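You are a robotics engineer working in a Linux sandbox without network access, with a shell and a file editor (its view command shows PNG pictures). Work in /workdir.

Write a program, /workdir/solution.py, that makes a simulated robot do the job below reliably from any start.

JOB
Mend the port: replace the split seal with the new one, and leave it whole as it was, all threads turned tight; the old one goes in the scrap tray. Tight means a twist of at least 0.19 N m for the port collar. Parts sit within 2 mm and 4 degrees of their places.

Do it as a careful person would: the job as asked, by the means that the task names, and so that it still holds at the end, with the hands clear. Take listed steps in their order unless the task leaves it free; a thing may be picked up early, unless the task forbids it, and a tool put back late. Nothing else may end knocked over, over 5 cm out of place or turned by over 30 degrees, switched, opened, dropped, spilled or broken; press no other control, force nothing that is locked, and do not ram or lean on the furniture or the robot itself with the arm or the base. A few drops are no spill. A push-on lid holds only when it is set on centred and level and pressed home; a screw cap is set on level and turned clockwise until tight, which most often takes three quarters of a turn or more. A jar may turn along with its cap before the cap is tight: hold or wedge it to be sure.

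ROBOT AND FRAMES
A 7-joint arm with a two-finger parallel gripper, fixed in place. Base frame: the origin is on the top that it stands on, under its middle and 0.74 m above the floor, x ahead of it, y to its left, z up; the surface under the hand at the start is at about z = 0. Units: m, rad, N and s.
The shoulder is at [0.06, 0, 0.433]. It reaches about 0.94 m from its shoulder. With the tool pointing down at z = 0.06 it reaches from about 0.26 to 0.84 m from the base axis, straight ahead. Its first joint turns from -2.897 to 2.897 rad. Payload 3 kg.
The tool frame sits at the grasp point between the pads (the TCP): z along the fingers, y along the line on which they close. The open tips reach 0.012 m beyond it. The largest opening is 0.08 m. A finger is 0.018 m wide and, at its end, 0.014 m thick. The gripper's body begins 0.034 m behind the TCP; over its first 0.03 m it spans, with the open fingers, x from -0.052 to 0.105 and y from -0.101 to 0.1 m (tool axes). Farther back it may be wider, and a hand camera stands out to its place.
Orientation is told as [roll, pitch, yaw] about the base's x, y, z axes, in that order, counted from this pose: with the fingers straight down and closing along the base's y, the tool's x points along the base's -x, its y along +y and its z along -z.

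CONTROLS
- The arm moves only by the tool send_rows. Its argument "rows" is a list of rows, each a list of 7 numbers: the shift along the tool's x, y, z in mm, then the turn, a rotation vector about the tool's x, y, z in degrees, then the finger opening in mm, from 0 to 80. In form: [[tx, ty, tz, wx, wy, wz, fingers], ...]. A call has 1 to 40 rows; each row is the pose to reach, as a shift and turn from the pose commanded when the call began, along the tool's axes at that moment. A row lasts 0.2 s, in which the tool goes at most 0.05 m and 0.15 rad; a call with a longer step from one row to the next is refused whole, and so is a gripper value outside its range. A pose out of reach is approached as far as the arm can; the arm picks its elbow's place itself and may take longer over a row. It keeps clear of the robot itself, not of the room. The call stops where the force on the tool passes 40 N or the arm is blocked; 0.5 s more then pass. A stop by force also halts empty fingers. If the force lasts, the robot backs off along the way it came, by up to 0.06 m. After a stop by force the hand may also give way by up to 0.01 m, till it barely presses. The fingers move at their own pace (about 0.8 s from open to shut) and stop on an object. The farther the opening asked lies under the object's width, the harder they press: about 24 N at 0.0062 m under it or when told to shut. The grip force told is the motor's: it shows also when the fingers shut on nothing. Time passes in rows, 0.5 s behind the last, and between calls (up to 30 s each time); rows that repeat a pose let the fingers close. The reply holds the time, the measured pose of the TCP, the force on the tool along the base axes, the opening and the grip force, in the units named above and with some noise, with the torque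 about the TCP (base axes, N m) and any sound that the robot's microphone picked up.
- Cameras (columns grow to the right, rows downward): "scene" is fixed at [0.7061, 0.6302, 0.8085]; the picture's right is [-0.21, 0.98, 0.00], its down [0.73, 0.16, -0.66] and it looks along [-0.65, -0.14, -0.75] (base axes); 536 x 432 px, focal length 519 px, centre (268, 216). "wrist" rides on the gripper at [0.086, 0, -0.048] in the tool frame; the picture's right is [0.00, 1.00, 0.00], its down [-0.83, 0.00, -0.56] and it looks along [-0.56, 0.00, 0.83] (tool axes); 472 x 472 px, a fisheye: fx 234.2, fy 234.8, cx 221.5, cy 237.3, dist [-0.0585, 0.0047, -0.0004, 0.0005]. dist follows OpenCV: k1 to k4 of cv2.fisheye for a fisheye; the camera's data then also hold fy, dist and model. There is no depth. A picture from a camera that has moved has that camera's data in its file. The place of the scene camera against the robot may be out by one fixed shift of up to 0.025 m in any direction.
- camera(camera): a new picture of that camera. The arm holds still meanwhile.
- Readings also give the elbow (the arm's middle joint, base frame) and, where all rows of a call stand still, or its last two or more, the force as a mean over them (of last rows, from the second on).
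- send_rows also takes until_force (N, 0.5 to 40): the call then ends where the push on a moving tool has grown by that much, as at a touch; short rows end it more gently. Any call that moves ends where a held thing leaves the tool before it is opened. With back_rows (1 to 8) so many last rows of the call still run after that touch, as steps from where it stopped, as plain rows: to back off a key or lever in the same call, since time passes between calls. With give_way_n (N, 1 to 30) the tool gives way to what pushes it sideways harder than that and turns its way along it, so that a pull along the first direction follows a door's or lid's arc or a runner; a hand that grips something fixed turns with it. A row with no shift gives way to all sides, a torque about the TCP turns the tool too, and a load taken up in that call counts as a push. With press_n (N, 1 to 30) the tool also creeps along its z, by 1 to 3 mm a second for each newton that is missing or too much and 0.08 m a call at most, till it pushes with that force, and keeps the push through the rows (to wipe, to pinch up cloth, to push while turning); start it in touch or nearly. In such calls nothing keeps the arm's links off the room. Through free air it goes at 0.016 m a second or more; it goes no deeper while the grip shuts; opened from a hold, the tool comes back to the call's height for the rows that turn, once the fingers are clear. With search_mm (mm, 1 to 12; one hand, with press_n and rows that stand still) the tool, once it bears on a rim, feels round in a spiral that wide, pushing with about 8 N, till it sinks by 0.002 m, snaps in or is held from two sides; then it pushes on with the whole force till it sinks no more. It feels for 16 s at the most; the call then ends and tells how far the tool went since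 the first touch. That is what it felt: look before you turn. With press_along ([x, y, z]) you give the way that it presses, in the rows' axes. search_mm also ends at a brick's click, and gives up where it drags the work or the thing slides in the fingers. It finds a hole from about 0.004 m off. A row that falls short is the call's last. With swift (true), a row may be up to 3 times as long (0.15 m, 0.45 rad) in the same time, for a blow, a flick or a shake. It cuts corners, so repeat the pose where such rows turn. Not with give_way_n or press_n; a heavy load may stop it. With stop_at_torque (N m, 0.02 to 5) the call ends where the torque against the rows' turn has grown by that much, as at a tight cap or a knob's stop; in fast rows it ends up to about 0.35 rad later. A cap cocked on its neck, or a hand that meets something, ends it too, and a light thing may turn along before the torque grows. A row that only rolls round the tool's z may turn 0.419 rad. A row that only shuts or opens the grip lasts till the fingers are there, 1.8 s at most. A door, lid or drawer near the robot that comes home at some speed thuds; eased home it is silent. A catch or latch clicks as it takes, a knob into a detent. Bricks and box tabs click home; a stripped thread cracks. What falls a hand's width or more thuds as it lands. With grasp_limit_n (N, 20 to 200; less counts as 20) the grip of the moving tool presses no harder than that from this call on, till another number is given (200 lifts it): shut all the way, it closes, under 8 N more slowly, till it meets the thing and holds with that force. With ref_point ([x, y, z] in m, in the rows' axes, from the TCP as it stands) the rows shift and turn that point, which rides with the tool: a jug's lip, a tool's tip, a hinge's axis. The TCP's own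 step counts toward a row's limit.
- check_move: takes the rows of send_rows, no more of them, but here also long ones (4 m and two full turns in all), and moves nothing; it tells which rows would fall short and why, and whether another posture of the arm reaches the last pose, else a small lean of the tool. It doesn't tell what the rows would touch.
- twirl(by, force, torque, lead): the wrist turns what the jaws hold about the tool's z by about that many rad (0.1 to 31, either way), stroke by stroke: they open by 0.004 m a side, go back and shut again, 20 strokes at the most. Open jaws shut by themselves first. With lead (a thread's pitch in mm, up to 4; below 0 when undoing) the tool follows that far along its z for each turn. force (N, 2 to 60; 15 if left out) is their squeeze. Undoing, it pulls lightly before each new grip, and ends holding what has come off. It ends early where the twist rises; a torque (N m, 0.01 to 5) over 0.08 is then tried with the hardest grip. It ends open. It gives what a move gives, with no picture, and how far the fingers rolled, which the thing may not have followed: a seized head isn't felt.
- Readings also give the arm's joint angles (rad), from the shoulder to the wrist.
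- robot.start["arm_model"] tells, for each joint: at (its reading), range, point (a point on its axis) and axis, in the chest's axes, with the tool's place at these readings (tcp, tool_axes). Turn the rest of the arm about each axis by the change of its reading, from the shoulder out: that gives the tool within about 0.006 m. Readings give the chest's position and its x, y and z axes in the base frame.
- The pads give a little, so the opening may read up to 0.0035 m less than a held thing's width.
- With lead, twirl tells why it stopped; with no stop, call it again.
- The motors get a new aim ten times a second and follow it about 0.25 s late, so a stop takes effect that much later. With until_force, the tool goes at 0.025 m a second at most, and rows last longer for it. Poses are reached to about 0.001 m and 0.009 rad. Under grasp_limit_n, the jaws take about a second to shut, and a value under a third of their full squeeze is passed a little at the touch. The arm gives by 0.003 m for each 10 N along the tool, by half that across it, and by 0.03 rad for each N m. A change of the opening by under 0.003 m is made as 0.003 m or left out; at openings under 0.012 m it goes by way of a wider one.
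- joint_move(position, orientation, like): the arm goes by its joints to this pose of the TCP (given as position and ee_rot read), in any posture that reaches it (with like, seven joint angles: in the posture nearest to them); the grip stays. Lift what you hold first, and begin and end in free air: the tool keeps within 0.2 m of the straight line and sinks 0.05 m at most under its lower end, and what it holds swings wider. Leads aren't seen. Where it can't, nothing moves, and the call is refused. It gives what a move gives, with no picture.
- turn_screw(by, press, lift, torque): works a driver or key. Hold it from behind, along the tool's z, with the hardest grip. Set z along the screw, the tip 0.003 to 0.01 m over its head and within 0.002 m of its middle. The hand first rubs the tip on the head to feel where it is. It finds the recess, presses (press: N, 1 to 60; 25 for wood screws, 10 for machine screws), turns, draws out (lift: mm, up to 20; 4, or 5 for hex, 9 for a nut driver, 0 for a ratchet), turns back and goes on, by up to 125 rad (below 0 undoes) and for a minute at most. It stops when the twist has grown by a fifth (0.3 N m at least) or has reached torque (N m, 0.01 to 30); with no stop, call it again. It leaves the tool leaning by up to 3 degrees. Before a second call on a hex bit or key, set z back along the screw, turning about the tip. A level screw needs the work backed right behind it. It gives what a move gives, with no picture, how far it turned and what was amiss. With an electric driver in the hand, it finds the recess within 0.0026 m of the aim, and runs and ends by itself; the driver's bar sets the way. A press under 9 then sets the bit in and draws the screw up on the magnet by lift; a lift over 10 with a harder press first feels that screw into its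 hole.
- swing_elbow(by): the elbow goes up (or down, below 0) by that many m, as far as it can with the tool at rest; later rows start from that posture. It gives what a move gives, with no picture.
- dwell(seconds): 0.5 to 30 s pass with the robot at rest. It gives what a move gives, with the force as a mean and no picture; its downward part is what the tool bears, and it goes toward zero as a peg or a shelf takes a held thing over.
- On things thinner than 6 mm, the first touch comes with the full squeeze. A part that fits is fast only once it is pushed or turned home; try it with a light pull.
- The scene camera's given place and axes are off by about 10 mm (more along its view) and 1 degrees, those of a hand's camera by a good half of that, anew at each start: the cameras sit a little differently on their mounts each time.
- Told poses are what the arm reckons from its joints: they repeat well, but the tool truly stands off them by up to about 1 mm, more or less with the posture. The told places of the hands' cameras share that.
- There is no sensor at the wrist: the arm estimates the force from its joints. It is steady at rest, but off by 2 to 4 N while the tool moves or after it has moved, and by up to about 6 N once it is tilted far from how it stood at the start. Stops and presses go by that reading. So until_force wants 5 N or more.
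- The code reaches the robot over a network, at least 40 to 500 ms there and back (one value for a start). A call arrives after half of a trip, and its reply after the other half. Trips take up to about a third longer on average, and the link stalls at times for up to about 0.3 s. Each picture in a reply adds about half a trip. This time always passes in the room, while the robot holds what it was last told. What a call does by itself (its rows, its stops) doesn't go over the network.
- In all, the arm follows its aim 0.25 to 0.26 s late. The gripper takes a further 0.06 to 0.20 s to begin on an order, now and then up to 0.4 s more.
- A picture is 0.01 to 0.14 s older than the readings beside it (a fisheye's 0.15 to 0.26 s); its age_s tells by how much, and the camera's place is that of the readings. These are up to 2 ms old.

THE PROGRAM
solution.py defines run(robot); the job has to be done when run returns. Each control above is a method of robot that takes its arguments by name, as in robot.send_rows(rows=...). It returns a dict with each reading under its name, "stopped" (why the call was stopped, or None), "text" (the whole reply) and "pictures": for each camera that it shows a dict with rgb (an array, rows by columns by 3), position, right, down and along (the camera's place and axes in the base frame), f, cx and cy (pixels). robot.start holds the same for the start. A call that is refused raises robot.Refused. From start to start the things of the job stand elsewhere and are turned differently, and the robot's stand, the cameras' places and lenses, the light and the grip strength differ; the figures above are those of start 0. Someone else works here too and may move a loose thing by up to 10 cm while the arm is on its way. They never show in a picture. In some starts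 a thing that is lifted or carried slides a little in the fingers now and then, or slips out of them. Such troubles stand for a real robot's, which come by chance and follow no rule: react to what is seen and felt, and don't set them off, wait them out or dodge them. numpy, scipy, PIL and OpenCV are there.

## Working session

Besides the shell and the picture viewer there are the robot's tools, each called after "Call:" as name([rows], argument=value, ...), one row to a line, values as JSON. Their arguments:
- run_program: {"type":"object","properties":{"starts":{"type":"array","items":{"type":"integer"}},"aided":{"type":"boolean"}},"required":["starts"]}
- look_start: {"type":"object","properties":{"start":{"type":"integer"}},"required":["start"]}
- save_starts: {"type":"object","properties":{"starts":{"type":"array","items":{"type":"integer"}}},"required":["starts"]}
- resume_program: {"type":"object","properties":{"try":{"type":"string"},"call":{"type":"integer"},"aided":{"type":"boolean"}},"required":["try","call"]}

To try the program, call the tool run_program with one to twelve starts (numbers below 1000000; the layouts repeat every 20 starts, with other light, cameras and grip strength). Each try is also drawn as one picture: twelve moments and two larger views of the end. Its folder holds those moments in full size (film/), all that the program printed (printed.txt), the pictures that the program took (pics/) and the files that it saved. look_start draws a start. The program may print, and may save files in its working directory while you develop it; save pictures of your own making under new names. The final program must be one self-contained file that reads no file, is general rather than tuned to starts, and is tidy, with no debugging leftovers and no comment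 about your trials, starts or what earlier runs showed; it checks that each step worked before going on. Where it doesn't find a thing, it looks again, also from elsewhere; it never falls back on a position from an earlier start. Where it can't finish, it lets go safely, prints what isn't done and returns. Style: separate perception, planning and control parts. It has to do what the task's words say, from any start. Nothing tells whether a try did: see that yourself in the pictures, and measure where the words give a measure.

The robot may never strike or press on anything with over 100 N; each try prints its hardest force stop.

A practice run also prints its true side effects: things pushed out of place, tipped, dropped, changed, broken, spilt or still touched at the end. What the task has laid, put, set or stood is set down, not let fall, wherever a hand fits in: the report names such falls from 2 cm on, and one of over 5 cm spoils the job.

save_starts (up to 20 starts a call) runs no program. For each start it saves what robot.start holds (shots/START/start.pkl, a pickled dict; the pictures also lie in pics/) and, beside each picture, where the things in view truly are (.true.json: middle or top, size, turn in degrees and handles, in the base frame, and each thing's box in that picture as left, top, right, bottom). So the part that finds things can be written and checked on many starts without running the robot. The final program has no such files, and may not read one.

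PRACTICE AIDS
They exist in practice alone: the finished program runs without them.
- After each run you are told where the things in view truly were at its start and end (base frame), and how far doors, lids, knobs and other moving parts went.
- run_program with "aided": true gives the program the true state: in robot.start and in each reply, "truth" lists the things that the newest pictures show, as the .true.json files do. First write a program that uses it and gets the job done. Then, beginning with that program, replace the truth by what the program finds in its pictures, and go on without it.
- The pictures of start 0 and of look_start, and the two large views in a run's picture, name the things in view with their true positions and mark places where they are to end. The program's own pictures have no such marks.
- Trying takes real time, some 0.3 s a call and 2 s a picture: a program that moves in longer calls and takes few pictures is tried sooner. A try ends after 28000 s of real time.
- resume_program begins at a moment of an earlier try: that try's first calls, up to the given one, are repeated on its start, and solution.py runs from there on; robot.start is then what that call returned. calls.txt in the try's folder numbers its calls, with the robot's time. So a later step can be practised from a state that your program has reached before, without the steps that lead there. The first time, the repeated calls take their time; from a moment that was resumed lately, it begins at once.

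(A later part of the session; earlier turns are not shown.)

```bash
cd /workdir && wc -l src/*.py && cat src/a_head.py src/b_perception.py
```

```text
  157 src/a_head.py
  326 src/b_perception.py
  368 src/c_planning.py
  138 src/d_control.py
  483 src/e_job.py
 1472 total
"""Replace the split seal in the port of a dive housing.

The port is a stack of round parts on the housing's neck: seal, window,
pressure ring and the collar that is screwed over them.  The program takes the
stack apart, lays the split seal in the scrap tray, builds the stack up again
on the new seal and turns the collar tight.

Perception fits the outlines of the parts to pictures of the wrist camera,
planning picks grasps, set-down places and ways that keep the hand clear,
control drives the arm, and the job ties them together and checks each step.
Lengths are in metres and in the base frame, angles in radians.
"""
from collections import namedtuple
from contextlib import contextmanager
from functools import cached_property

import cv2
import numpy as np
from scipy.optimize import least_squares
from scipy.spatial.transform import Rotation

# =============================================================================
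# The things of the job
# =============================================================================

# A part is a short tube with a hole of radius `bore` and edges rounded by `fillet`.
# `foot` is a boss under the tube, `seat` the height of its middle in the finished
# port, and `depth` how far the tips reach down its side.  Soft parts are taken by
# their wall.
Part = namedtuple("Part", "name colour radius bore height fillet foot seat depth soft")
COLLAR = Part("port collar", "dark", 0.0253, 0.0165, 0.035, 0.0, 0.0, 0.0755, 0.020, False)
RING = Part("pressure ring", "pale", 0.020, 0.016, 0.008, 0.0008, 0.0, 0.085, 0.0067, False)
WINDOW = Part("port window", "dark", 0.020, 0.0155, 0.009, 0.001, 0.003, 0.0765, 0.0075, False)
SPLIT_SEAL = Part("split seal", "brown", 0.020, 0.016, 0.008, 0.0005, 0.0, 0.068, 0.005, True)
NEW_SEAL = SPLIT_SEAL._replace(name="new seal", colour="orange", fillet=0.0013)
NECK = Part("bare neck", "pale", 0.0207, 0.0158, 0.006, 0.0, 0.0, 0.061, 0.0, False)

BOARD_HALF, BOARD_TOP = (0.285, 0.125), 0.008
HOUSING_HALF, HOUSING_TOP = (0.048, 0.035), 0.058
NEST_HALF, NEST_TOP = (0.056, 0.043), 0.015
TRAY_HALF, TRAY_FLOOR, TRAY_RIM = 0.045, 0.012, 0.030
THREAD_PITCH = 0.0015

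SHOULDER = np.array([0.06, 0.0, 0.433])
WIDEST = 0.08                               # opening of the fingers
TIP = 0.0123                                # the tips reach this far beyond the TCP
CAMERA = np.array([0.086, 0.0, -0.048])     # the wrist camera in the tool frame

# =============================================================================
# Geometry
# =============================================================================

UP = np.array([0.0, 0.0, 1.0])
HAND_DOWN = np.diag([-1.0, 1.0, -1.0])

Pose = namedtuple("Pose", "position axes")      # of the tool; the axes are columns
Spot = namedtuple("Spot", "centre axis")        # of a part


def norm(vectors):
    return np.linalg.norm(vectors, axis=-1)


def dot(a, b):
    return (a * b).sum(-1)


def unit(vectors):
    return vectors / (norm(vectors)[..., None] + 1e-12)


def wrap(angle):
    return (angle + np.pi) % (2 * np.pi) - np.pi


def heading(yaw):
    return np.stack([np.cos(yaw), np.sin(yaw), np.zeros_like(yaw)], -1)


def at_height(point, z):
    return np.array([point[0], point[1], z])


def apart(a, b):
    """Level distance between points."""
    return norm((a - b)[..., :2])


def turn(vector):
    return Rotation.from_rotvec(vector).as_matrix()


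def swing(a, b):
    """The shortest rotation vector that takes direction a to direction b."""
    normal = np.cross(a, b)
    return unit(normal) * np.arctan2(norm(normal), a @ b)


def tilt(axis):
    return np.arccos(np.clip(axis[2], -1.0, 1.0))


def upright(position, yaw):
    """The tool pose with the fingers straight down."""
    return Pose(np.asarray(position, float), turn(yaw * UP) @ HAND_DOWN)


def yaw_and_lean(pose):
    """Split an orientation into a turn about the vertical and a lean after it."""
    lean = swing(-UP, pose.axes[:, 2])
    level = turn(-lean) @ pose.axes @ HAND_DOWN
    return np.arctan2(level[1, 0], level[0, 0]), lean


def shifted(pose, shift):
    return Pose(pose.position + shift, pose.axes)


def at_level(pose, z):
    return Pose(at_height(pose.position, z), pose.axes)


def backed(pose, distance):
    return shifted(pose, -distance * pose.axes[:, 2])


def grid(middle, reach, step):
    """A level square of points round `middle`, rows along y and columns along x."""
    ticks = np.arange(-reach, reach + step / 2, step)
    x, y = np.meshgrid(ticks, ticks)
    return middle + np.stack([x, y, np.zeros_like(x)], -1)


def box_points(low, high, step):
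    """Points over the faces of a box."""
    ticks = [np.linspace(a, b, int(np.ceil((b - a) / step)) + 1) for a, b in zip(low, high)]
    points = np.stack(np.meshgrid(*ticks), -1).reshape(-1, 3)
    return points[((points == low) | (points == high)).any(1)]


def hand_pieces(opening):
    """The fingers and the palm, piece by piece, as points in the tool frame."""
    side = opening / 2
    finger = [box_points((-0.009, side, -0.008), (0.009, side + 0.014, TIP), 0.005),
              box_points((-0.010, side + 0.003, -0.034), (0.010, side + 0.026, -0.010), 0.008)]
    palm = [box_points((-0.019, y, -0.065), (0.019, y + 0.034, -0.034), 0.012)
            for y in np.linspace(-0.102, 0.068, 6)]
    return finger + [piece * (1, -1, 1) for piece in finger] + palm


# The rest of the hand: the palm's back, the boxes on either side of it and the wrist.
HAND_BACK = np.vstack([box_points((-0.034, -0.102, -0.105), (0.034, 0.102, -0.065), 0.017),
                       box_points((-0.053, -0.021, -0.100), (-0.020, 0.021, -0.044), 0.011),
                       box_points((0.020, -0.021, -0.100), (0.106, 0.021, -0.047), 0.011),
                       box_points((-0.060, -0.060, -0.260), (0.060, 0.060, -0.105), 0.030)])


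# =============================================================================
# Perception
# =============================================================================

# Colour classes by log brightness, log red/green and log blue/green, each
# counted from the grey of the board.
COLOURS = {
    "teal": lambda light, red, blue: red < -0.75,
    "greenish": lambda light, red, blue: (red < -0.45) & (blue < 0.15),
    "red": lambda light, red, blue: (red > 0.5) & (blue > -0.3 * red),
    "orange": lambda light, red, blue: (red > 0.33) & (blue < -0.4 * red),
    "brown": lambda light, red, blue: (abs(red - 0.22) < 0.15) & (blue < -0.04) & (light < 0.0),
    "dark": lambda light, red, blue: (light < -0.55) & (abs(red + 0.06) < 0.15) & (blue > -0.06),
    "pale": lambda light, red, blue: (light > -0.55) & (abs(red + 0.03) < 0.1) & (abs(blue) < 0.07),
}
NEUTRAL = np.array([4.9, -0.03, 0.0])

Fit = namedtuple("Fit", "spot edge colour")     # with the shares of outline and colour that match
Marks = namedtuple("Marks", "points pixels normals")   # the normals' lengths are weights


class View:
    """A picture and the means to look up points of the room in it.

    Pixels are complex numbers, column + 1j * row.  `mount` is the shift and
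    the turn, in camera axes, from the camera's told place to its true one.
    """

    def __init__(self, picture, mount=np.zeros(6), grey=NEUTRAL, tool=None, opening=0.0):
        self.picture, self.mount, self.grey = picture, mount, grey
        self.tool, self.opening = tool, opening
        self.told_axes = np.array([picture["right"], picture["down"], picture["along"]]).T
        self.rgb = cv2.GaussianBlur(picture["rgb"].astype(np.float32), (0, 0), 0.7)

    @property
    def eye(self):
        return self.picture["position"] + self.told_axes @ self.mount[:3]

    def project(self, points):
        lens = self.picture
        seen = (points - self.eye) @ (self.told_axes @ turn(self.mount[3:]))
        side = np.hypot(seen[..., 0], seen[..., 1]) + 1e-12
        if "dist" in lens:
            angle = np.minimum(np.arctan2(side, seen[..., 2]), 1.8)
            scale = angle * np.polyval([*lens["dist"][::-1], 1.0], angle ** 2) / side
        else:
            scale = 1.0 / np.maximum(seen[..., 2], 1e-3)
        return (lens["cx"] + lens["f"] * scale * seen[..., 0]
                + 1j * (lens["cy"] + lens.get("fy", lens["f"]) * scale * seen[..., 1]))

    @staticmethod
    def lookup(image, pixels):
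        rows = np.clip(np.rint(pixels.imag), 0, image.shape[0] - 1).astype(int)
        columns = np.clip(np.rint(pixels.real), 0, image.shape[1] - 1).astype(int)
        return image[rows, columns]

    @cached_property
    def clear(self):
        """Where the picture shows the room, rather than its border or the hand."""
        mask = np.zeros(self.rgb.shape[:2], np.uint8)
        mask[2:-2, 2:-2] = 1
        if self.tool is not None:
            rows, columns = np.indices(mask.shape)
            mask[np.hypot(columns - self.picture["cx"], rows - self.picture["cy"]) > self.picture["f"]] = 0
            for points in hand_pieces(self.opening):
                pixels = self.project(self.tool.position + points @ self.tool.axes.T)
                corners = np.stack([pixels.real, pixels.imag], -1).astype(np.int32)
                cv2.fillConvexPoly(mask, cv2.convexHull(corners), 0)
        return mask > 0

    @cached_property
    def tones(self):
        red, green, blue = np.moveaxis(np.log(self.rgb + 8.0), -1, 0)
        return np.stack([(red + green + blue) / 3, red - green, blue - green], -1)

    def shows(self, colour, points):
        """Whether the picture has this colour at each point."""
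        pixels = self.project(points)
        tones = self.lookup(self.tones, pixels) - self.grey
        return COLOURS[colour](*np.moveaxis(tones, -1, 0)) & self.lookup(self.clear, pixels)

    @cached_property
    def edges(self):
        """Edge maps from blurred to sharp: up to 1 long, at twice the gradient's angle."""
        level = np.sqrt(self.rgb + 8.0)
        gradient = cv2.Sobel(level, -1, 1, 0) + 1j * cv2.Sobel(level, -1, 0, 1)
        power = (abs(gradient) ** 2).sum(-1)
        floor = 5.0 * np.median(power[self.clear])
        field = (gradient ** 2).sum(-1) / (cv2.dilate(power, np.ones((3, 3))) + floor) * self.clear

        def blurred(sigma):
            return (cv2.GaussianBlur(field.real, (0, 0), sigma)
                    + 1j * cv2.GaussianBlur(field.imag, (0, 0), sigma)) * max(sigma, 1.0)
        return {"coarse": blurred(2.4), "medium": blurred(1.2), "fine": field}


def rim(part, centres, axes, eye, count):
    """Axes turned toward the eye, directions round the rim, and the eye's distance from the axis."""
    sight = eye - centres
    axes = axes * np.where(dot(sight, axes) < 0, -1.0, 1.0)[:, None]
    across = unit(np.cross(axes, sight + 1e-7))
    toward = np.cross(across, axes)
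    offset = dot(sight, toward)
    graze = np.arccos(part.radius / np.maximum(offset, part.radius))
    angles = np.tile((np.arange(count) + 0.5) * 2 * np.pi / count, (len(centres), 1))
    angles = np.column_stack([angles, graze, -graze])[..., None]
    return axes[:, None], np.cos(angles) * toward[:, None] + np.sin(angles) * across[:, None], offset


def outline(part, centres, axes, eye, count):
    """Points on the outline of a part in many spots, and the short step along it at each."""
    axes, radial, offset = rim(part, centres, axes, eye, count)
    radial, grazing = radial[:, :count], radial[:, count:]
    centres = centres[:, None]
    face = centres + axes * part.height / 2
    around = np.cross(axes, radial) * 2 * np.pi / count

    sight = eye - face - part.radius * radial
    outward = unit(dot(sight, axes)[..., None] * radial - dot(sight, radial)[..., None] * axes)
    end = np.sign(dot(outward, axes))[..., None] * axes
    outer = centres + end * part.height / 2 + part.radius * radial + part.fillet * (outward - radial - end)
    inner = face + part.bore * radial
    sides = [centres + part.radius * grazing + axes * part.height * share for share in (-0.33, 0.0, 0.33)]
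    side_step = np.repeat(axes * part.height / 3 * (offset > 1.5 * part.radius)[:, None, None], 6, 1)
    return (np.concatenate([outer, inner, *sides], 1),
            np.concatenate([part.radius * around, 0.6 * part.bore * around, side_step], 1))


def edge_match(view, part, centres, axes, sharpness, count=24):
    """For each spot, the share of the outline that lies on edges of the picture."""
    points, steps = outline(part, centres, axes, view.eye, count)
    pixels = view.project(points)
    along = view.project(points + 0.01 * steps) - pixels
    length = abs(along) + 1e-12
    agreement = -(view.lookup(view.edges[sharpness], pixels) * (along / length).conj() ** 2).real
    seen = (length * view.lookup(view.clear, pixels)).sum(1)
    return (length * agreement).sum(1) / np.maximum(seen, 0.6 * length.sum(1))


def colour_match(view, part, centres, axes, count=16):
    """For each spot, the share of the part's near face that has its colour."""
    axes, radial, _ = rim(part, centres, axes, view.eye, count)
    points = centres[:, None] + axes * (part.height / 2 - 0.001) + radial[:, :count] * (part.radius - 0.002)
    seen = view.lookup(view.clear, view.project(points)).sum(1)
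    return view.shows(part.colour, points).sum(1) / np.maximum(seen, 0.6 * count)


def merit(views, part, centres, axes, sharpness, count=24):
    edge = np.mean([edge_match(view, part, centres, axes, sharpness, count) for view in views], 0)
    colour = np.mean([colour_match(view, part, centres, axes) for view in views], 0)
    return edge * (0.3 + 0.7 * colour) + (0.0 if part.colour == "pale" else 0.2) * colour


def mark_edges(view, part, spot, reach):
    """Pair points of the part's outline with the strongest edge within `reach` pixels of each."""
    points, steps = (array[0] for array in outline(part, spot.centre[None], spot.axis[None], view.eye, 72))
    pixels = view.project(points)
    along = view.project(points + 0.01 * steps) - pixels
    normals = 1j * along / (abs(along) + 1e-12)
    offsets = np.arange(-reach - 0.75, reach + 0.8, 0.25)
    probes = pixels[:, None] + offsets * normals[:, None]
    profile = cv2.remap(view.rgb, probes.real.astype(np.float32), probes.imag.astype(np.float32), cv2.INTER_LINEAR)
    strength, offsets = norm(profile[:, 6:] - profile[:, :-6]), offsets[3:-3]
    best, peak = strength.argmax(1), strength.max(1)
    weight = np.maximum(strength - 0.8 * peak[:, None], 0) * (abs(offsets - offsets[best, None]) < 1.3) + 1e-9
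    found = pixels + normals * dot(weight, offsets) / weight.sum(1)
    good = (peak > 4) & (best > 0) & (best < len(offsets) - 1) & (abs(along) > 0) & view.lookup(view.clear, found)
    trust = np.where(norm(np.cross(points - spot.centre, spot.axis)) > part.bore + 0.001, 1.0, 0.3)
    return Marks(points[good], found[good], (trust * normals)[good])


def misses(view, marks, points):
    return ((view.project(points) - marks.pixels) * marks.normals.conj()).real


def refine(views, part, spot, may_tilt=0.1):
    """Settle a part's spot on the edges that the views show."""
    for reach in (3.0, 2.0, 2.0):
        marks = [mark_edges(view, part, spot, reach) for view in views]

        def residuals(change):
            rotation = turn(change[3:] * may_tilt)
            return np.concatenate([change] + [
                misses(view, mark, spot.centre + 0.003 * change[:3] + (mark.points - spot.centre) @ rotation.T)
                for view, mark in zip(views, marks)])
        change = least_squares(residuals, np.zeros(6), loss="cauchy", f_scale=0.6, max_nfev=25).x
        spot = Spot(spot.centre + 0.003 * change[:3], turn(change[3:] * may_tilt) @ spot.axis)
    return judge(views, part, spot)


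def judge(views, part, spot):
    centres, axes = spot.centre[None], spot.axis[None]
    return Fit(spot, min(edge_match(view, part, centres, axes, "fine", 72)[0] for view in views),
               np.mean([colour_match(view, part, centres, axes, 48)[0] for view in views]))


def fit_part(views, part, guess, spread, most_tilt):
    """The best fit of a part within `spread` (per base axis) and `most_tilt` of a guessed spot."""
    random = np.random.default_rng(0)
    count = 5000 if most_tilt > 0.7 else 1500
    centres = guess.centre + random.uniform(-1, 1, (count, 3)) * spread
    leans = most_tilt * random.uniform(0, 1, (count, 1)) ** 1.5 * unit(random.normal(size=(count, 3)))
    axes = Rotation.from_rotvec(leans).apply(guess.axis)
    for sharpness, keep, shift in (("coarse", 60, 0.002), ("coarse", 40, 0.0015), ("medium", 25, 0.001),
                                   ("medium", 10, 0.0005), ("fine", 1, 0.0)):
        best = np.argsort(-merit(views, part, centres, axes, sharpness))[:keep]
        parents = np.tile(best, 900 // keep)
        noise = random.normal(size=(2, len(parents), 3)) * (np.arange(len(parents)) >= keep)[:, None]
        centres = centres[parents] + shift * noise[0]
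        axes = unit(axes[parents] + shift * min(50.0, 200 * most_tilt) * noise[1])
    axis = axes[0] if axes[0] @ guess.axis > 0 else -axes[0]
    return refine(views, part, Spot(centres[0], axis), min(0.1, most_tilt))


def top_axis(view, part, spot):
    """The part's axis, pointing to its top.  Only the collar's ends differ: a flat lip and a wide mouth."""
    if part != COLLAR:
        return spot.axis if spot.axis[2] > 0 else -spot.axis
    axes, radial, _ = rim(part, spot.centre[None], spot.axis[None], view.eye, 24)
    face = spot.centre + axes[0] * part.height / 2
    inner, outer = (view.lookup(view.tones, view.project(face + radius * radial[0]))[:, 0]
                    for radius in (part.bore + 0.0025, part.radius - 0.0018))
    return axes[0, 0] if np.median(abs(inner - outer)) < 0.25 else -axes[0, 0]


def likely_places(view, part, centres, count):
    """The few of many trial places that look most like the part lying level, best first."""
    centres = centres[view.lookup(view.clear, view.project(centres))]
    scores = np.concatenate([np.zeros(0)] + [merit([view], part, chunk, np.tile(UP, (len(chunk), 1)), "coarse", 16)
                             for chunk in np.array_split(centres, len(centres) // 4000 + 1) if len(chunk)])
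    places = []
    while len(places) < count and scores.max(initial=0.0) > 0.12:
        places.append(centres[scores.argmax()])
        scores[apart(centres, places[-1]) < 0.02] = 0.0
    return places


def calibrate(views, guess):
    """Find the camera's true mount from views of the collar on the port.

    Returns the mount, the port's place and the median miss in pixels.
    """
    mount = np.zeros(6)
    spots = [fit_part([view], COLLAR, Spot(guess, UP), 0.018, 0.0).spot for view in views]
    for reach in (2.0, 3.0, 2.0, 2.0):
        marks = [mark_edges(view, COLLAR, spot, reach) for view, spot in zip(views, spots)]

        def residuals(unknown):
            centre = guess + 0.005 * at_height(unknown[6:], 0.0)
            for view in views:
                view.mount = unknown[:6] * np.repeat([0.005, 0.01], 3)
            return np.concatenate([0.5 * unknown[:6]] + [misses(view, mark, mark.points - spot.centre + centre)
                                                         for view, mark, spot in zip(views, marks, spots)])
        rough = least_squares(residuals, np.zeros(8), loss="soft_l1").x
        unknown = least_squares(residuals, rough, loss="cauchy", f_scale=0.6).x
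        miss = np.median(abs(residuals(unknown)))
        mount, guess = views[0].mount, guess + 0.005 * at_height(unknown[6:], 0.0)
        spots = [Spot(guess, UP)] * len(views)
    return mount, guess, miss


Patch = namedtuple("Patch", "centre yaw length width")


def colour_patches(view, colour, middle, reach, least_area):
    """Rectangles round the patches of a colour on the level plane through `middle`."""
    step = reach / 250
    points = grid(middle, reach, step)
    mask = cv2.morphologyEx(view.shows(colour, points).astype(np.uint8), cv2.MORPH_CLOSE, np.ones((5, 5)))
    patches = []
    for contour in cv2.findContours(mask, cv2.RETR_EXTERNAL, cv2.CHAIN_APPROX_SIMPLE)[0]:
        if cv2.contourArea(cv2.convexHull(contour)) * step ** 2 > least_area:
            centre, (a, b), angle = cv2.minAreaRect(contour)
            patches.append(Patch(points[0, 0] + step * at_height(centre, 0.0),
                                 np.radians(angle + 90 * (b > a)), step * max(a, b), step * min(a, b)))
    return patches


def housing_patches(view, middle, reach):
    """Teal patches of about the housing's size, those with most bare board round them first."""
    def board_round(patch):
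        ring = at_height(patch.centre, BOARD_TOP) + 0.1 * heading(np.linspace(0, 2 * np.pi, 60))
        return view.shows("pale", ring).mean() + view.shows("teal", grid(patch.centre, 0.04, 0.004)).mean()
    patches = colour_patches(view, "teal", at_height(middle, HOUSING_TOP), reach, 0.003)
    return sorted((patch for patch in patches if patch.length < 0.2), key=board_round, reverse=True)


def board_grey(view, port):
    ring = at_height(port, BOARD_TOP) + 0.1 * heading(np.linspace(0, 2 * np.pi, 200))
    return np.median(view.lookup(view.tones, view.project(ring)), 0)


def leaflet_side(view, port, yaw):
    """The direction from the port to the leaflet, told by its greenish prints, or None."""
    points = grid(at_height(port, 0.06), 0.35, 0.005)
    across = heading(yaw + np.pi / 2)
    prints = (points[view.shows("greenish", points)] - port) @ across
    counts = [(side * prints > 0.12).sum() for side in (1, -1)]
    return across * (1 if counts[0] > counts[1] else -1) if max(counts) > 30 else None


def tray_patch(view, middle, reach):
    patches = colour_patches(view, "red", at_height(middle, TRAY_RIM), reach, 0.005)
    patches = [patch for patch in patches if patch.width > 0.07 and patch.length < 0.13]
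    return min(patches, key=lambda patch: apart(patch.centre, middle), default=None)


def bare_board(view, places, radius):
    """For each place, whether the view shows nothing but the board round it."""
    disc = grid(np.zeros(3), radius, 0.005).reshape(-1, 3)
    return view.shows("pale", places[:, None] + disc[norm(disc) <= radius]).mean(1) > 0.97


def came_along(before, after, colour, middle, reach):
    """Whether the coloured thing at `middle` moved with the hand between two views."""
    points = grid(middle, reach, reach / 60)
    was = before.shows(colour, points)
    moved = points + after.tool.position - before.tool.position
    both = before.lookup(before.clear, before.project(points)) & after.lookup(after.clear, after.project(points))
    return ((was ^ after.shows(colour, moved)) & both).sum() < ((was ^ after.shows(colour, points)) & both).sum()


def matches(fit):
    return fit.edge > 0.33 and fit.colour > 0.45
```

```bash
cd /workdir && cat src/c_planning.py src/d_control.py
```

```text
# =============================================================================
# Planning
# =============================================================================

REACH = (0.235, 0.77)       # level distance of the flange from the shoulder
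FLANGE = 0.207              # the wrist joints lie this far behind the TCP
WRIST_OFFSET = 0.088        # and this far from the flange toward the shoulder
FOLDED = 0.225              # least distance from the shoulder to the wrist joints
WRIST_MIDDLE = 0.785        # yaw, counted from the arm's bearing, in the middle of the wrist's range
WRIST_PLAY = 2.55           # how far the hand may turn from there
YAWS = np.linspace(0, 2 * np.pi, 24, endpoint=False)
LEVEL = np.radians(7)       # a part that seems tilted by less lies level
LEANS = np.radians(np.arange(0, 57, 7))
HIGHEST = 0.33              # of the TCP: there may be shelves over the bench

Solid = namedtuple("Solid", "centre axes half round")   # a box, or a cylinder along its z
Grasp = namedtuple("Grasp", "pose opening")
Hold = namedtuple("Hold", "part spot opening")          # the spot is in the tool frame


def block(middle, yaw, half, bottom, top):
    return Solid(at_height(middle, (bottom + top) / 2), turn(yaw * UP), np.array([*half, (top - bottom) / 2]), False)


def cylinder(spot, radius, height):
    return Solid(spot.centre, turn(swing(UP, spot.axis)), np.array([radius, height / 2]), True)


def distance(solid, points):
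    local = abs((points - solid.centre) @ solid.axes)
    if solid.round:
        local = np.stack([norm(local[..., :2]), local[..., 2]], -1)
    excess = local - solid.half
    return norm(np.maximum(excess, 0)) + np.minimum(excess.max(-1), 0)


def clearance(solids, points):
    return np.min([distance(solid, points) for solid in solids], 0)


class Bench:
    """What is known of the things on the bench."""

    def __init__(self):
        self.port = None        # the port's axis, at z = 0
        self.yaw = 0.0          # of the long sides of housing and board
        self.leaflet = None     # the direction in which it stands
        self.tray = None
        self.spots = {}         # where each part that is not in the hand was last
        self.snags = []         # poses of the hand that did not work out

    def seat(self, part):
        return Spot(at_height(self.port, part.seat), UP)

    def floors(self):
        """The solids whose tops things can lie on."""
        solids = [block(SHOULDER, 0.0, (1.2, 1.2), -0.1, 0.0)]
        if self.port is not None:
            solids += [block(self.port, self.yaw, BOARD_HALF, -0.1, BOARD_TOP),
                       block(self.port, self.yaw, HOUSING_HALF, 0.0, HOUSING_TOP)]
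        if self.tray is not None:
            solids.append(block(self.tray.centre, self.tray.yaw, (TRAY_HALF, TRAY_HALF), 0.0, TRAY_FLOOR))
        return solids

    def obstacles(self, without=None):
        solids = [block((-0.02, 0.037), 0.0, (0.18, 0.185), 0.0, 0.102),     # the robot's stand
                  cylinder(Spot(at_height(SHOULDER, 0.25), UP), 0.11, 0.5)]
        solids += [cylinder(spot, part.radius, part.height) for part, spot in self.spots.items() if part != without]
        if self.port is not None:
            solids += [block(self.port, self.yaw, NEST_HALF, 0.0, NEST_TOP),
                       block(self.port, self.yaw, HOUSING_HALF, 0.0, HOUSING_TOP),
                       cylinder(self.seat(NECK), NECK.radius, NECK.height)]
        if self.tray is not None:
            solids += [block(self.tray.centre + (TRAY_HALF - 0.002) * heading(side), side, (0.003, TRAY_HALF),
                             0.0, TRAY_RIM) for side in self.tray.yaw + np.arange(4) * np.pi / 2]
        if self.leaflet is not None:
            axes = turn(0.33 * np.cross(UP, self.leaflet)) @ turn(np.arctan2(*self.leaflet[1::-1]) * UP)
            half = np.array([0.03, 0.3, 0.15])
            solids.append(Solid(self.port + 0.148 * self.leaflet + axes @ (half * (1, 0, 1)), axes, half, False))
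        return solids

    def floor(self, points):
        """The height of what lies under each point."""
        heights = np.zeros(points.shape[:-1])
        for solid in self.floors():
            under = (abs((points - solid.centre) @ solid.axes)[..., :2] < solid.half[:2]).all(-1)
            heights = np.where(under, np.maximum(heights, solid.centre[2] + solid.half[2]), heights)
        return heights

    def resting(self, part, points):
        """The middle of the part lying level at each point."""
        heights = self.floor(points) + part.foot + part.height / 2
        heights = np.where(apart(points, self.port) < 0.02, part.seat, heights)
        return np.concatenate([points[..., :2], heights[..., None]], -1)

    def on_port(self, part, spot):
        """Whether the part is on its seat, or only needs pressing or screwing down."""
        return apart(spot.centre, self.port) < 0.003 and abs(spot.centre[2] - part.seat) < 0.007 \
            and tilt(spot.axis) < 1.5 * LEVEL

    def in_tray(self, spot):
        return self.tray is not None and spot.centre[2] < TRAY_RIM and \
            abs((spot.centre - self.tray.centre) @ turn(self.tray.yaw * UP))[:2].max() < TRAY_HALF - 0.015

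    def lies_flat(self, part, spot):
        return tilt(spot.axis) < LEVEL and abs(spot.centre[2] - self.resting(part, spot.centre)[2]) < 0.003

    def lies_aside(self, part, spot):
        return self.lies_flat(part, spot) and not self.in_tray(spot) \
            and self.floor(spot.centre) < HOUSING_TOP


def bearing(position):
    return np.arctan2(position[1] - SHOULDER[1], position[0] - SHOULDER[0])


def unwound(yaw, position):
    """The value of a yaw that lies within the wrist's range at this position."""
    middle = bearing(position) + WRIST_MIDDLE
    return middle + wrap(yaw - middle)


def between(start, goal, shares):
    """Poses on the way from start to goal: round the shoulder, and turning the way that the wrist allows."""
    def coordinates(pose):
        yaw, lean = yaw_and_lean(pose)
        return np.array([apart(pose.position, SHOULDER), bearing(pose.position), pose.position[2],
                         unwound(yaw, pose.position), *lean])
    first, last = coordinates(start), coordinates(goal)
    return [Pose(at_height(SHOULDER + radius * heading(angle), z), turn(lean) @ turn(yaw * UP) @ HAND_DOWN)
            for radius, angle, z, yaw, *lean in first + np.outer(shares, last - first)]


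def turning(start, goal):
    """The angle that the hand turns through between two poses."""
    (yaw0, lean0), (yaw1, lean1) = yaw_and_lean(start), yaw_and_lean(goal)
    return np.hypot(unwound(yaw1, goal.position) - unwound(yaw0, start.position), norm(lean1 - lean0))


def crowding(pose):
    """How much nearer to the shoulder a pose is than the arm folds with its elbow up."""
    flange = backed(pose, FLANGE).position
    nearest = WRIST_OFFSET + np.sqrt(max(FOLDED ** 2 - (flange[2] - SHOULDER[2]) ** 2, 0.0))
    return max(nearest, REACH[0]) - apart(flange, SHOULDER)


def outward(position):
    return heading(bearing(position))


def sideways(position):
    return np.cross(UP, outward(position))


def reachable(pose):
    """Whether the arm gets to a pose; its wrist hardly lets the fingers point away from the base."""
    yaw, lean = yaw_and_lean(pose)
    flange = backed(pose, FLANGE).position
    return (crowding(pose) < 0 and apart(flange, SHOULDER) < REACH[1]
            and norm(lean) < LEANS[-1] + 0.01 and pose.axes[:, 2] @ outward(flange) < 0.15
            and abs(wrap(yaw - bearing(flange) - WRIST_MIDDLE)) < WRIST_PLAY)


def steps(start, goal, pace, spin=0.14):
    """The way between two poses in even steps, bent outward where it comes too near the shoulder."""
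    count = max(norm(goal.position - start.position) / pace, turning(start, goal) / spin, 1)
    while True:
        way = [shifted(pose, max(crowding(pose), 0.0) * outward(pose.position))
               for pose in between(start, goal, np.linspace(0, 1, int(np.ceil(count)) + 1))]
        longest = norm(np.diff([pose.position for pose in way], axis=0)).max()
        if longest < 1.05 * pace:
            return way[1:]
        count = np.ceil(count) * longest / pace


def carried(pose, spot):
    """A spot given in the tool frame, in the base frame."""
    return Spot(pose.position + pose.axes @ spot.centre, pose.axes @ spot.axis)


def radials(axis):
    """Directions all round an axis, beginning with a level one."""
    level = heading(np.arctan2(axis[1], axis[0]) + np.pi / 2)
    return np.outer(np.cos(YAWS), level) + np.outer(np.sin(YAWS), np.cross(axis, level))


def part_points(part, spot):
    rim_points = spot.centre + part.radius * radials(spot.axis)
    return np.vstack([rim_points + spot.axis * (part.height / 2 + part.foot) * end for end in (-1, 1)])


def in_sight(solids, eye, part, spot):
    """The share of the part's upper half that can be seen past the solids."""
    targets = part_points(part, spot)[::2]
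    targets = targets[np.argsort(-targets[:, 2])[:len(targets) // 2]]
    lines = targets + np.linspace(0.06, 0.7, 12)[:, None, None] * (eye - targets)
    return (clearance(solids, lines).min(0) > 0).mean()


def choose(bench, now, options, opening, without=None, way=None):
    """The best of (pose, cost) options for the hand, or None if none is free.

    Room round the hand counts for a pose; turning from `now`, a tightly
    folded arm, a sideways lean and earlier snags count against it.
    With `way`, the hand also has to be free that far back along its fingers.
    """
    obstacles, floors = bench.obstacles(without), bench.floors()
    pieces = hand_pieces(opening)
    fingers, body = np.vstack(pieces[:4]), np.vstack(pieces[4:] + [HAND_BACK])
    if way is not None:
        fingers = np.vstack([fingers - share * way * UP for share in (0.0, 0.33, 0.66, 1.0)])
    best, best_cost = None, np.inf
    for pose, cost in sorted(options, key=lambda option: option[1]):
        if cost >= best_cost:
            break
        cost += 0.1 * turning(now, pose)
        if cost >= best_cost or not reachable(pose):
            continue
        cost += max(0.0, 1 + crowding(pose) / 0.03) + abs(pose.axes[:, 2] @ sideways(pose.position))
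        cost += sum(2.0 for snag in bench.snags if apart(snag.position, pose.position) < 0.02
                    and abs(snag.position[2] - pose.position[2]) < 0.04 and turning(snag, pose) < 0.6)
        tips = pose.position + fingers @ pose.axes.T
        finger_room = clearance(obstacles, tips).min()
        body_room = clearance(obstacles + floors, pose.position + body @ pose.axes.T).min()
        if finger_room > 0.0005 and body_room > 0.003 and clearance(floors, tips).min() > 0:
            cost += max(0.0, 1 - finger_room / 0.006) + max(0.0, 1 - body_room / 0.02)
            if cost < best_cost:
                best, best_cost = pose, cost
    return best


def overhead_pose(bench, now, target, height, opening):
    """A pose with the wrist camera straight over the target, as low from `height` on as is free."""
    for z in np.arange(height, HIGHEST, 0.03):
        poses = [upright(at_height(target, z) + CAMERA[0] * heading(yaw), yaw) for yaw in YAWS]
        pose = choose(bench, now, [(pose, 0.0) for pose in poses], opening)
        if pose is not None:
            return pose
    return None


def aslant_pose(bench, now, part, spot, opening):
    """A pose with the fingers over the part and the wrist camera's sight of one of its ends free."""
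    obstacles = bench.obstacles(part)
    for z in part_points(part, spot)[:, 2].max() + np.arange(0.04, 0.25, 0.025):
        options = []
        for aside in (0.0, 0.025, 0.05):
            for yaw in YAWS:
                pose = upright(at_height(spot.centre + aside * outward(spot.centre), z), yaw)
                eye = pose.position + pose.axes @ CAMERA
                sight = in_sight(obstacles, eye, part, spot)
                facing = max(abs(heading(yaw) @ spot.axis), abs(spot.axis[2]))
                if sight > 0.7 and 0.07 < apart(eye, spot.centre) < 0.105:
                    options.append((pose, 3 * (1 - sight) + 2 * (1 - facing) + 20 * aside))
        pose = choose(bench, now, options, opening)
        if pose is not None:
            return pose
    return None


def grip_offset(part):
    """How far the TCP stands from the part's axis, along the tool's y."""
    return part.radius - 0.0033 if part.soft else 0.0


def approaches(axis, closing):
    """Directions for fingers that close along a line: down the part's axis or, if that is tilted, any."""
    steepest = unit(-UP + closing * closing[2])
    leans = [] if tilt(axis) < LEVEL else np.union1d(LEANS, -LEANS)
    return [-axis] + [turn(lean * closing) @ steepest for lean in leans]


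def plan_grasp(bench, now, part, spot):
    """A free grasp: across a hard part or on the wall of a soft one, and as square to its top as can be."""
    floors = bench.floors()
    for opening in (0.016, 0.013) if part.soft else 2 * part.radius + np.array([0.015, 0.007]):
        tips = np.vstack(hand_pieces(opening)[:4])
        options = []
        for closing in radials(spot.axis):
            for approach in approaches(spot.axis, closing):
                axes = np.column_stack([np.cross(closing, approach), closing, approach])
                camera_side, _, against = spot.axis @ axes
                skew = np.arccos(np.clip(-against, -1, 1))
                past_middle = (part.depth - part.height / 2) * abs(against) + 0.008 * np.sin(skew)
                pose = Pose(spot.centre + grip_offset(part) * closing + (past_middle - TIP) * approach, axes)
                lack = 0.001 - clearance(floors, pose.position + tips @ axes.T).min()
                short = max(0.0, lack) / max(-approach[2], 0.1)
                # The hand can lean farther with its camera up, to set the part upright again.
                left_over = max(0.0, skew - LEANS[-2 if camera_side > 0 else 4])
                if short < 0.003 + 0.005 * np.sin(skew):
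                    options.append((backed(pose, short), 1.5 * skew + 2 * left_over + 100 * short))
        pose = choose(bench, now, options, opening, part, way=0.03)
        if pose is not None:
            return Grasp(pose, opening)
    return None


def hold_of(part, spot, pose, opening):
    """Where a part comes to lie in the hand when the fingers shut on it."""
    centre, axis = (spot.centre - pose.position) @ pose.axes, spot.axis @ pose.axes
    return Hold(part, Spot(centre * (1, 0, 1) - (0, grip_offset(part), 0), unit(axis * (1, 0, 1))), opening)


def laying_poses(hold, point, cost=0.0):
    """(pose, cost) options that bring the held part down on a point of a floor, as upright as can be."""
    righting = swing(HAND_DOWN @ hold.spot.axis, UP)
    options = []
    for lean in {norm(righting)} if norm(righting) < LEVEL else set(np.minimum(LEANS, norm(righting))):
        axes = turn(lean * unit(righting)) @ HAND_DOWN
        spot = carried(Pose(np.zeros(3), axes), hold.spot)
        bottom = at_height(spot.centre, part_points(hold.part, spot)[:, 2].min())
        options += [(Pose(point - spin @ bottom, spin @ axes), cost + 4 * tilt(spot.axis))
                    for spin in turn(np.outer(YAWS, UP))]
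    return options


def plan_set_aside(bench, now, hold, view):
    """A pose that sets the held part on bare board, near the port yet well clear of everything."""
    part = hold.part
    places = grid(at_height(bench.port, BOARD_TOP), 0.25, 0.0125).reshape(-1, 3)
    inside = np.array(BOARD_HALF) - part.radius - abs((places - bench.port) @ turn(bench.yaw * UP))[:, :2]
    room = clearance(bench.obstacles(), places + 0.005 * UP) - part.radius
    cost = (apart(places, bench.port) + 2 * np.maximum(0.04 - room, 0)
            + 2 * np.maximum(0.03 - inside.min(1), 0) + 0.05 * ~bare_board(view, places, part.radius + 0.005))
    usable = (inside.min(1) > 0.008) & (room > 0.015)
    best = np.flatnonzero(usable)[np.argsort(cost[usable])][:40]
    options = [option for index in best for option in laying_poses(hold, places[index], 20 * cost[index])]
    return choose(bench, now, options, hold.opening, way=0.03)


def plan_scrap(bench, now, hold):
    """A pose that lays the held part in the tray, in its middle if that can be reached."""
    middle = at_height(bench.tray.centre, TRAY_FLOOR)
    options = laying_poses(hold, middle)
    for offset in 0.012 * heading(YAWS[::3]):
        options += laying_poses(hold, middle + offset, 0.5)
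    return choose(bench, now, options, hold.opening, way=0.03)


def plan_route(bench, start, goal, opening, hold):
    """Three legs: to a height that keeps the hand and its load clear, across, and on to the goal.

    The load stays clear even if it slides down to the tips.
    """
    load = [part_points(hold.part, hold.spot) + slide * UP for slide in (0.0, hold.part.depth)] if hold else []
    points = np.vstack(hand_pieces(opening) + [HAND_BACK] + load)
    solids = bench.obstacles() + bench.floors()
    height = np.clip(0.14, *sorted((start.position[2], goal.position[2])))
    while True:
        first, last = at_level(start, height), at_level(goal, height)
        swept = np.vstack([pose.position + points @ pose.axes.T for pose in [first] + steps(first, last, 0.015)])
        lack = 0.010 - clearance(solids, swept).min()
        if lack <= 0 or height >= HIGHEST:
            return [(start, first), (first, last), (last, goal)]
        height = min(height + max(lack, 0.004), HIGHEST)


def search_stations(bench, middle):
    """(place, height) for views over ever more of the bench, beginning round `middle`."""
    along, across = heading(bench.yaw), heading(bench.yaw + np.pi / 2)
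    places = [bench.port + x * along + y * across
              for x in (-0.3, -0.18, -0.06, 0.06, 0.18, 0.3) for y in (-0.22, -0.08, 0.08)]
    if bench.leaflet is not None and bench.leaflet @ across < 0:
        places = [2 * bench.port - place for place in places]
    places.sort(key=lambda place: apart(place, middle))
    return [(middle, 0.2), (bench.port, 0.3)] + [(place, 0.17) for place in places]


# =============================================================================
# Control
# =============================================================================

class Setback(Exception):
    """A step went wrong in a way that is worth another try."""


class Slipped(Setback):
    """The held part left the fingers."""


class Snagged(Setback):
    """The hand did not get to a pose."""

    def __init__(self, reason, pose):
        super().__init__(reason)
        self.pose = pose


class Unfinished(Exception):
    """The job cannot go on."""


class Arm:
    """Moves the tool to poses in the base frame.

    Rows count from the pose last commanded, which the robot does not tell, so
    `aim` keeps track of it.
    """

    def __init__(self, robot):
        self.robot = robot
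        self.reading = robot.start
        self.opening = min(robot.start["finger_gap"], WIDEST)
        self.aim = self.pose

    @property
    def pose(self):
        return Pose(np.array(self.reading["position"], float),
                    Rotation.from_euler("xyz", self.reading["ee_rot"]).as_matrix() @ HAND_DOWN)

    @property
    def gap(self):
        return self.reading["finger_gap"]

    def call(self, control, **arguments):
        """Use one of the robot's controls; returns whether it was stopped."""
        try:
            self.reading = control(**arguments)
        except self.robot.Refused as refusal:
            raise Setback(f"a move was refused ({refusal})") from refusal
        stopped = self.reading["stopped"]
        if stopped:
            self.aim = self.pose
            if "left the tool" in stopped:
                raise Slipped("the part slipped out of the fingers")
        return bool(stopped)

    def send(self, poses, **options):
        """Run through the poses, in as many calls as it takes; returns whether it was stopped."""
        while poses:
            count = sum(turning(self.aim, pose) < 3.1 for pose in poses[:40])
            batch, poses = poses[:count], poses[count:]
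            rows = [[*1000 * (pose.position - self.aim.position) @ self.aim.axes,
                     *Rotation.from_matrix(self.aim.axes.T @ pose.axes).as_rotvec(degrees=True), 1000 * self.opening]
                    for pose in batch]
            if self.call(self.robot.send_rows, rows=np.round(rows, 4).tolist(), **options):
                return True
            self.aim = batch[-1]
        return False

    def move(self, goal, pace, spin=0.14, **options):
        """Go to a pose at `pace` and `spin` a row at most; returns whether it was stopped."""
        return self.send(steps(self.aim, goal, pace, spin), **options)

    def travel(self, goal, pace=0.04, start=None):
        """Go to a pose through free air.  If the tool does not get there, it goes back the way it came."""
        origin = self.aim
        way = steps(start or origin, goal, pace)
        if norm(way[-1].position - origin.position) < 0.001 and turning(origin, goal) < 0.01:
            return
        stopped = self.send(steps(origin, way[0], 0.048) + way[1:])
        off, askew = norm(self.pose.position - way[-1].position), turning(goal, self.pose)
        if stopped or off > 0.005 or askew > 0.05:
            self.aim = self.pose
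            self.move(origin, 0.02)
            raise Snagged("the arm was stopped on its way" if stopped else "a pose was out of reach", goal)
        self.aim, = between(way[-1], self.pose, [1.0 if off > 0.0015 or askew > 0.015 else 0.4])

    def feel(self, goal, expected=0.0):
        """Go slowly toward a pose until something is touched; returns how far short the tool stays.

        The force reading is noisy, so a touch more than `expected` short counts only if it comes again.
        """
        short = np.inf
        while self.move(goal, 0.002, until_force=5):
            before, short = short, max(norm(goal.position - self.pose.position), 1e-6)
            if short < expected or before - short < 0.002:
                return short
        return 0.0

    def press(self, force):
        """From a touch, push on along the fingers very slowly; returns whether the force was met."""
        return self.move(backed(self.aim, -0.0235), 0.0006, until_force=force)

    def raise_elbow(self):
        """Keep the elbow from wandering out to the side, where furniture may be."""
        for _ in range(2):
            if abs((self.reading["elbow"] - SHOULDER) @ sideways(self.aim.position)) > 0.05:
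                self.call(self.robot.swing_elbow, by=0.3)

    def roll(self, angle, spin, **options):
        """Turn about the vertical as a nut on the port's thread does; returns whether it was stopped."""
        goal = Pose(self.aim.position + angle * THREAD_PITCH / (2 * np.pi) * UP, turn(angle * UP) @ self.aim.axes)
        return self.move(goal, 0.01, spin, **options)

    def open(self, opening):
        if abs(opening - self.opening) > 0.001:
            self.opening = opening
            self.send([self.aim])

    def shut(self, force):
        self.opening = 0.0
        self.send([self.aim] * 2, grasp_limit_n=force)

    def rest(self):
        self.call(self.robot.dwell, seconds=0.5)

    def twist(self):
        """The torque against turning clockwise, as seen from above."""
        return self.reading["moment"][2]

    def picture(self, camera):
        self.rest()
        return self.robot.camera(camera=camera)["pictures"][camera]
```

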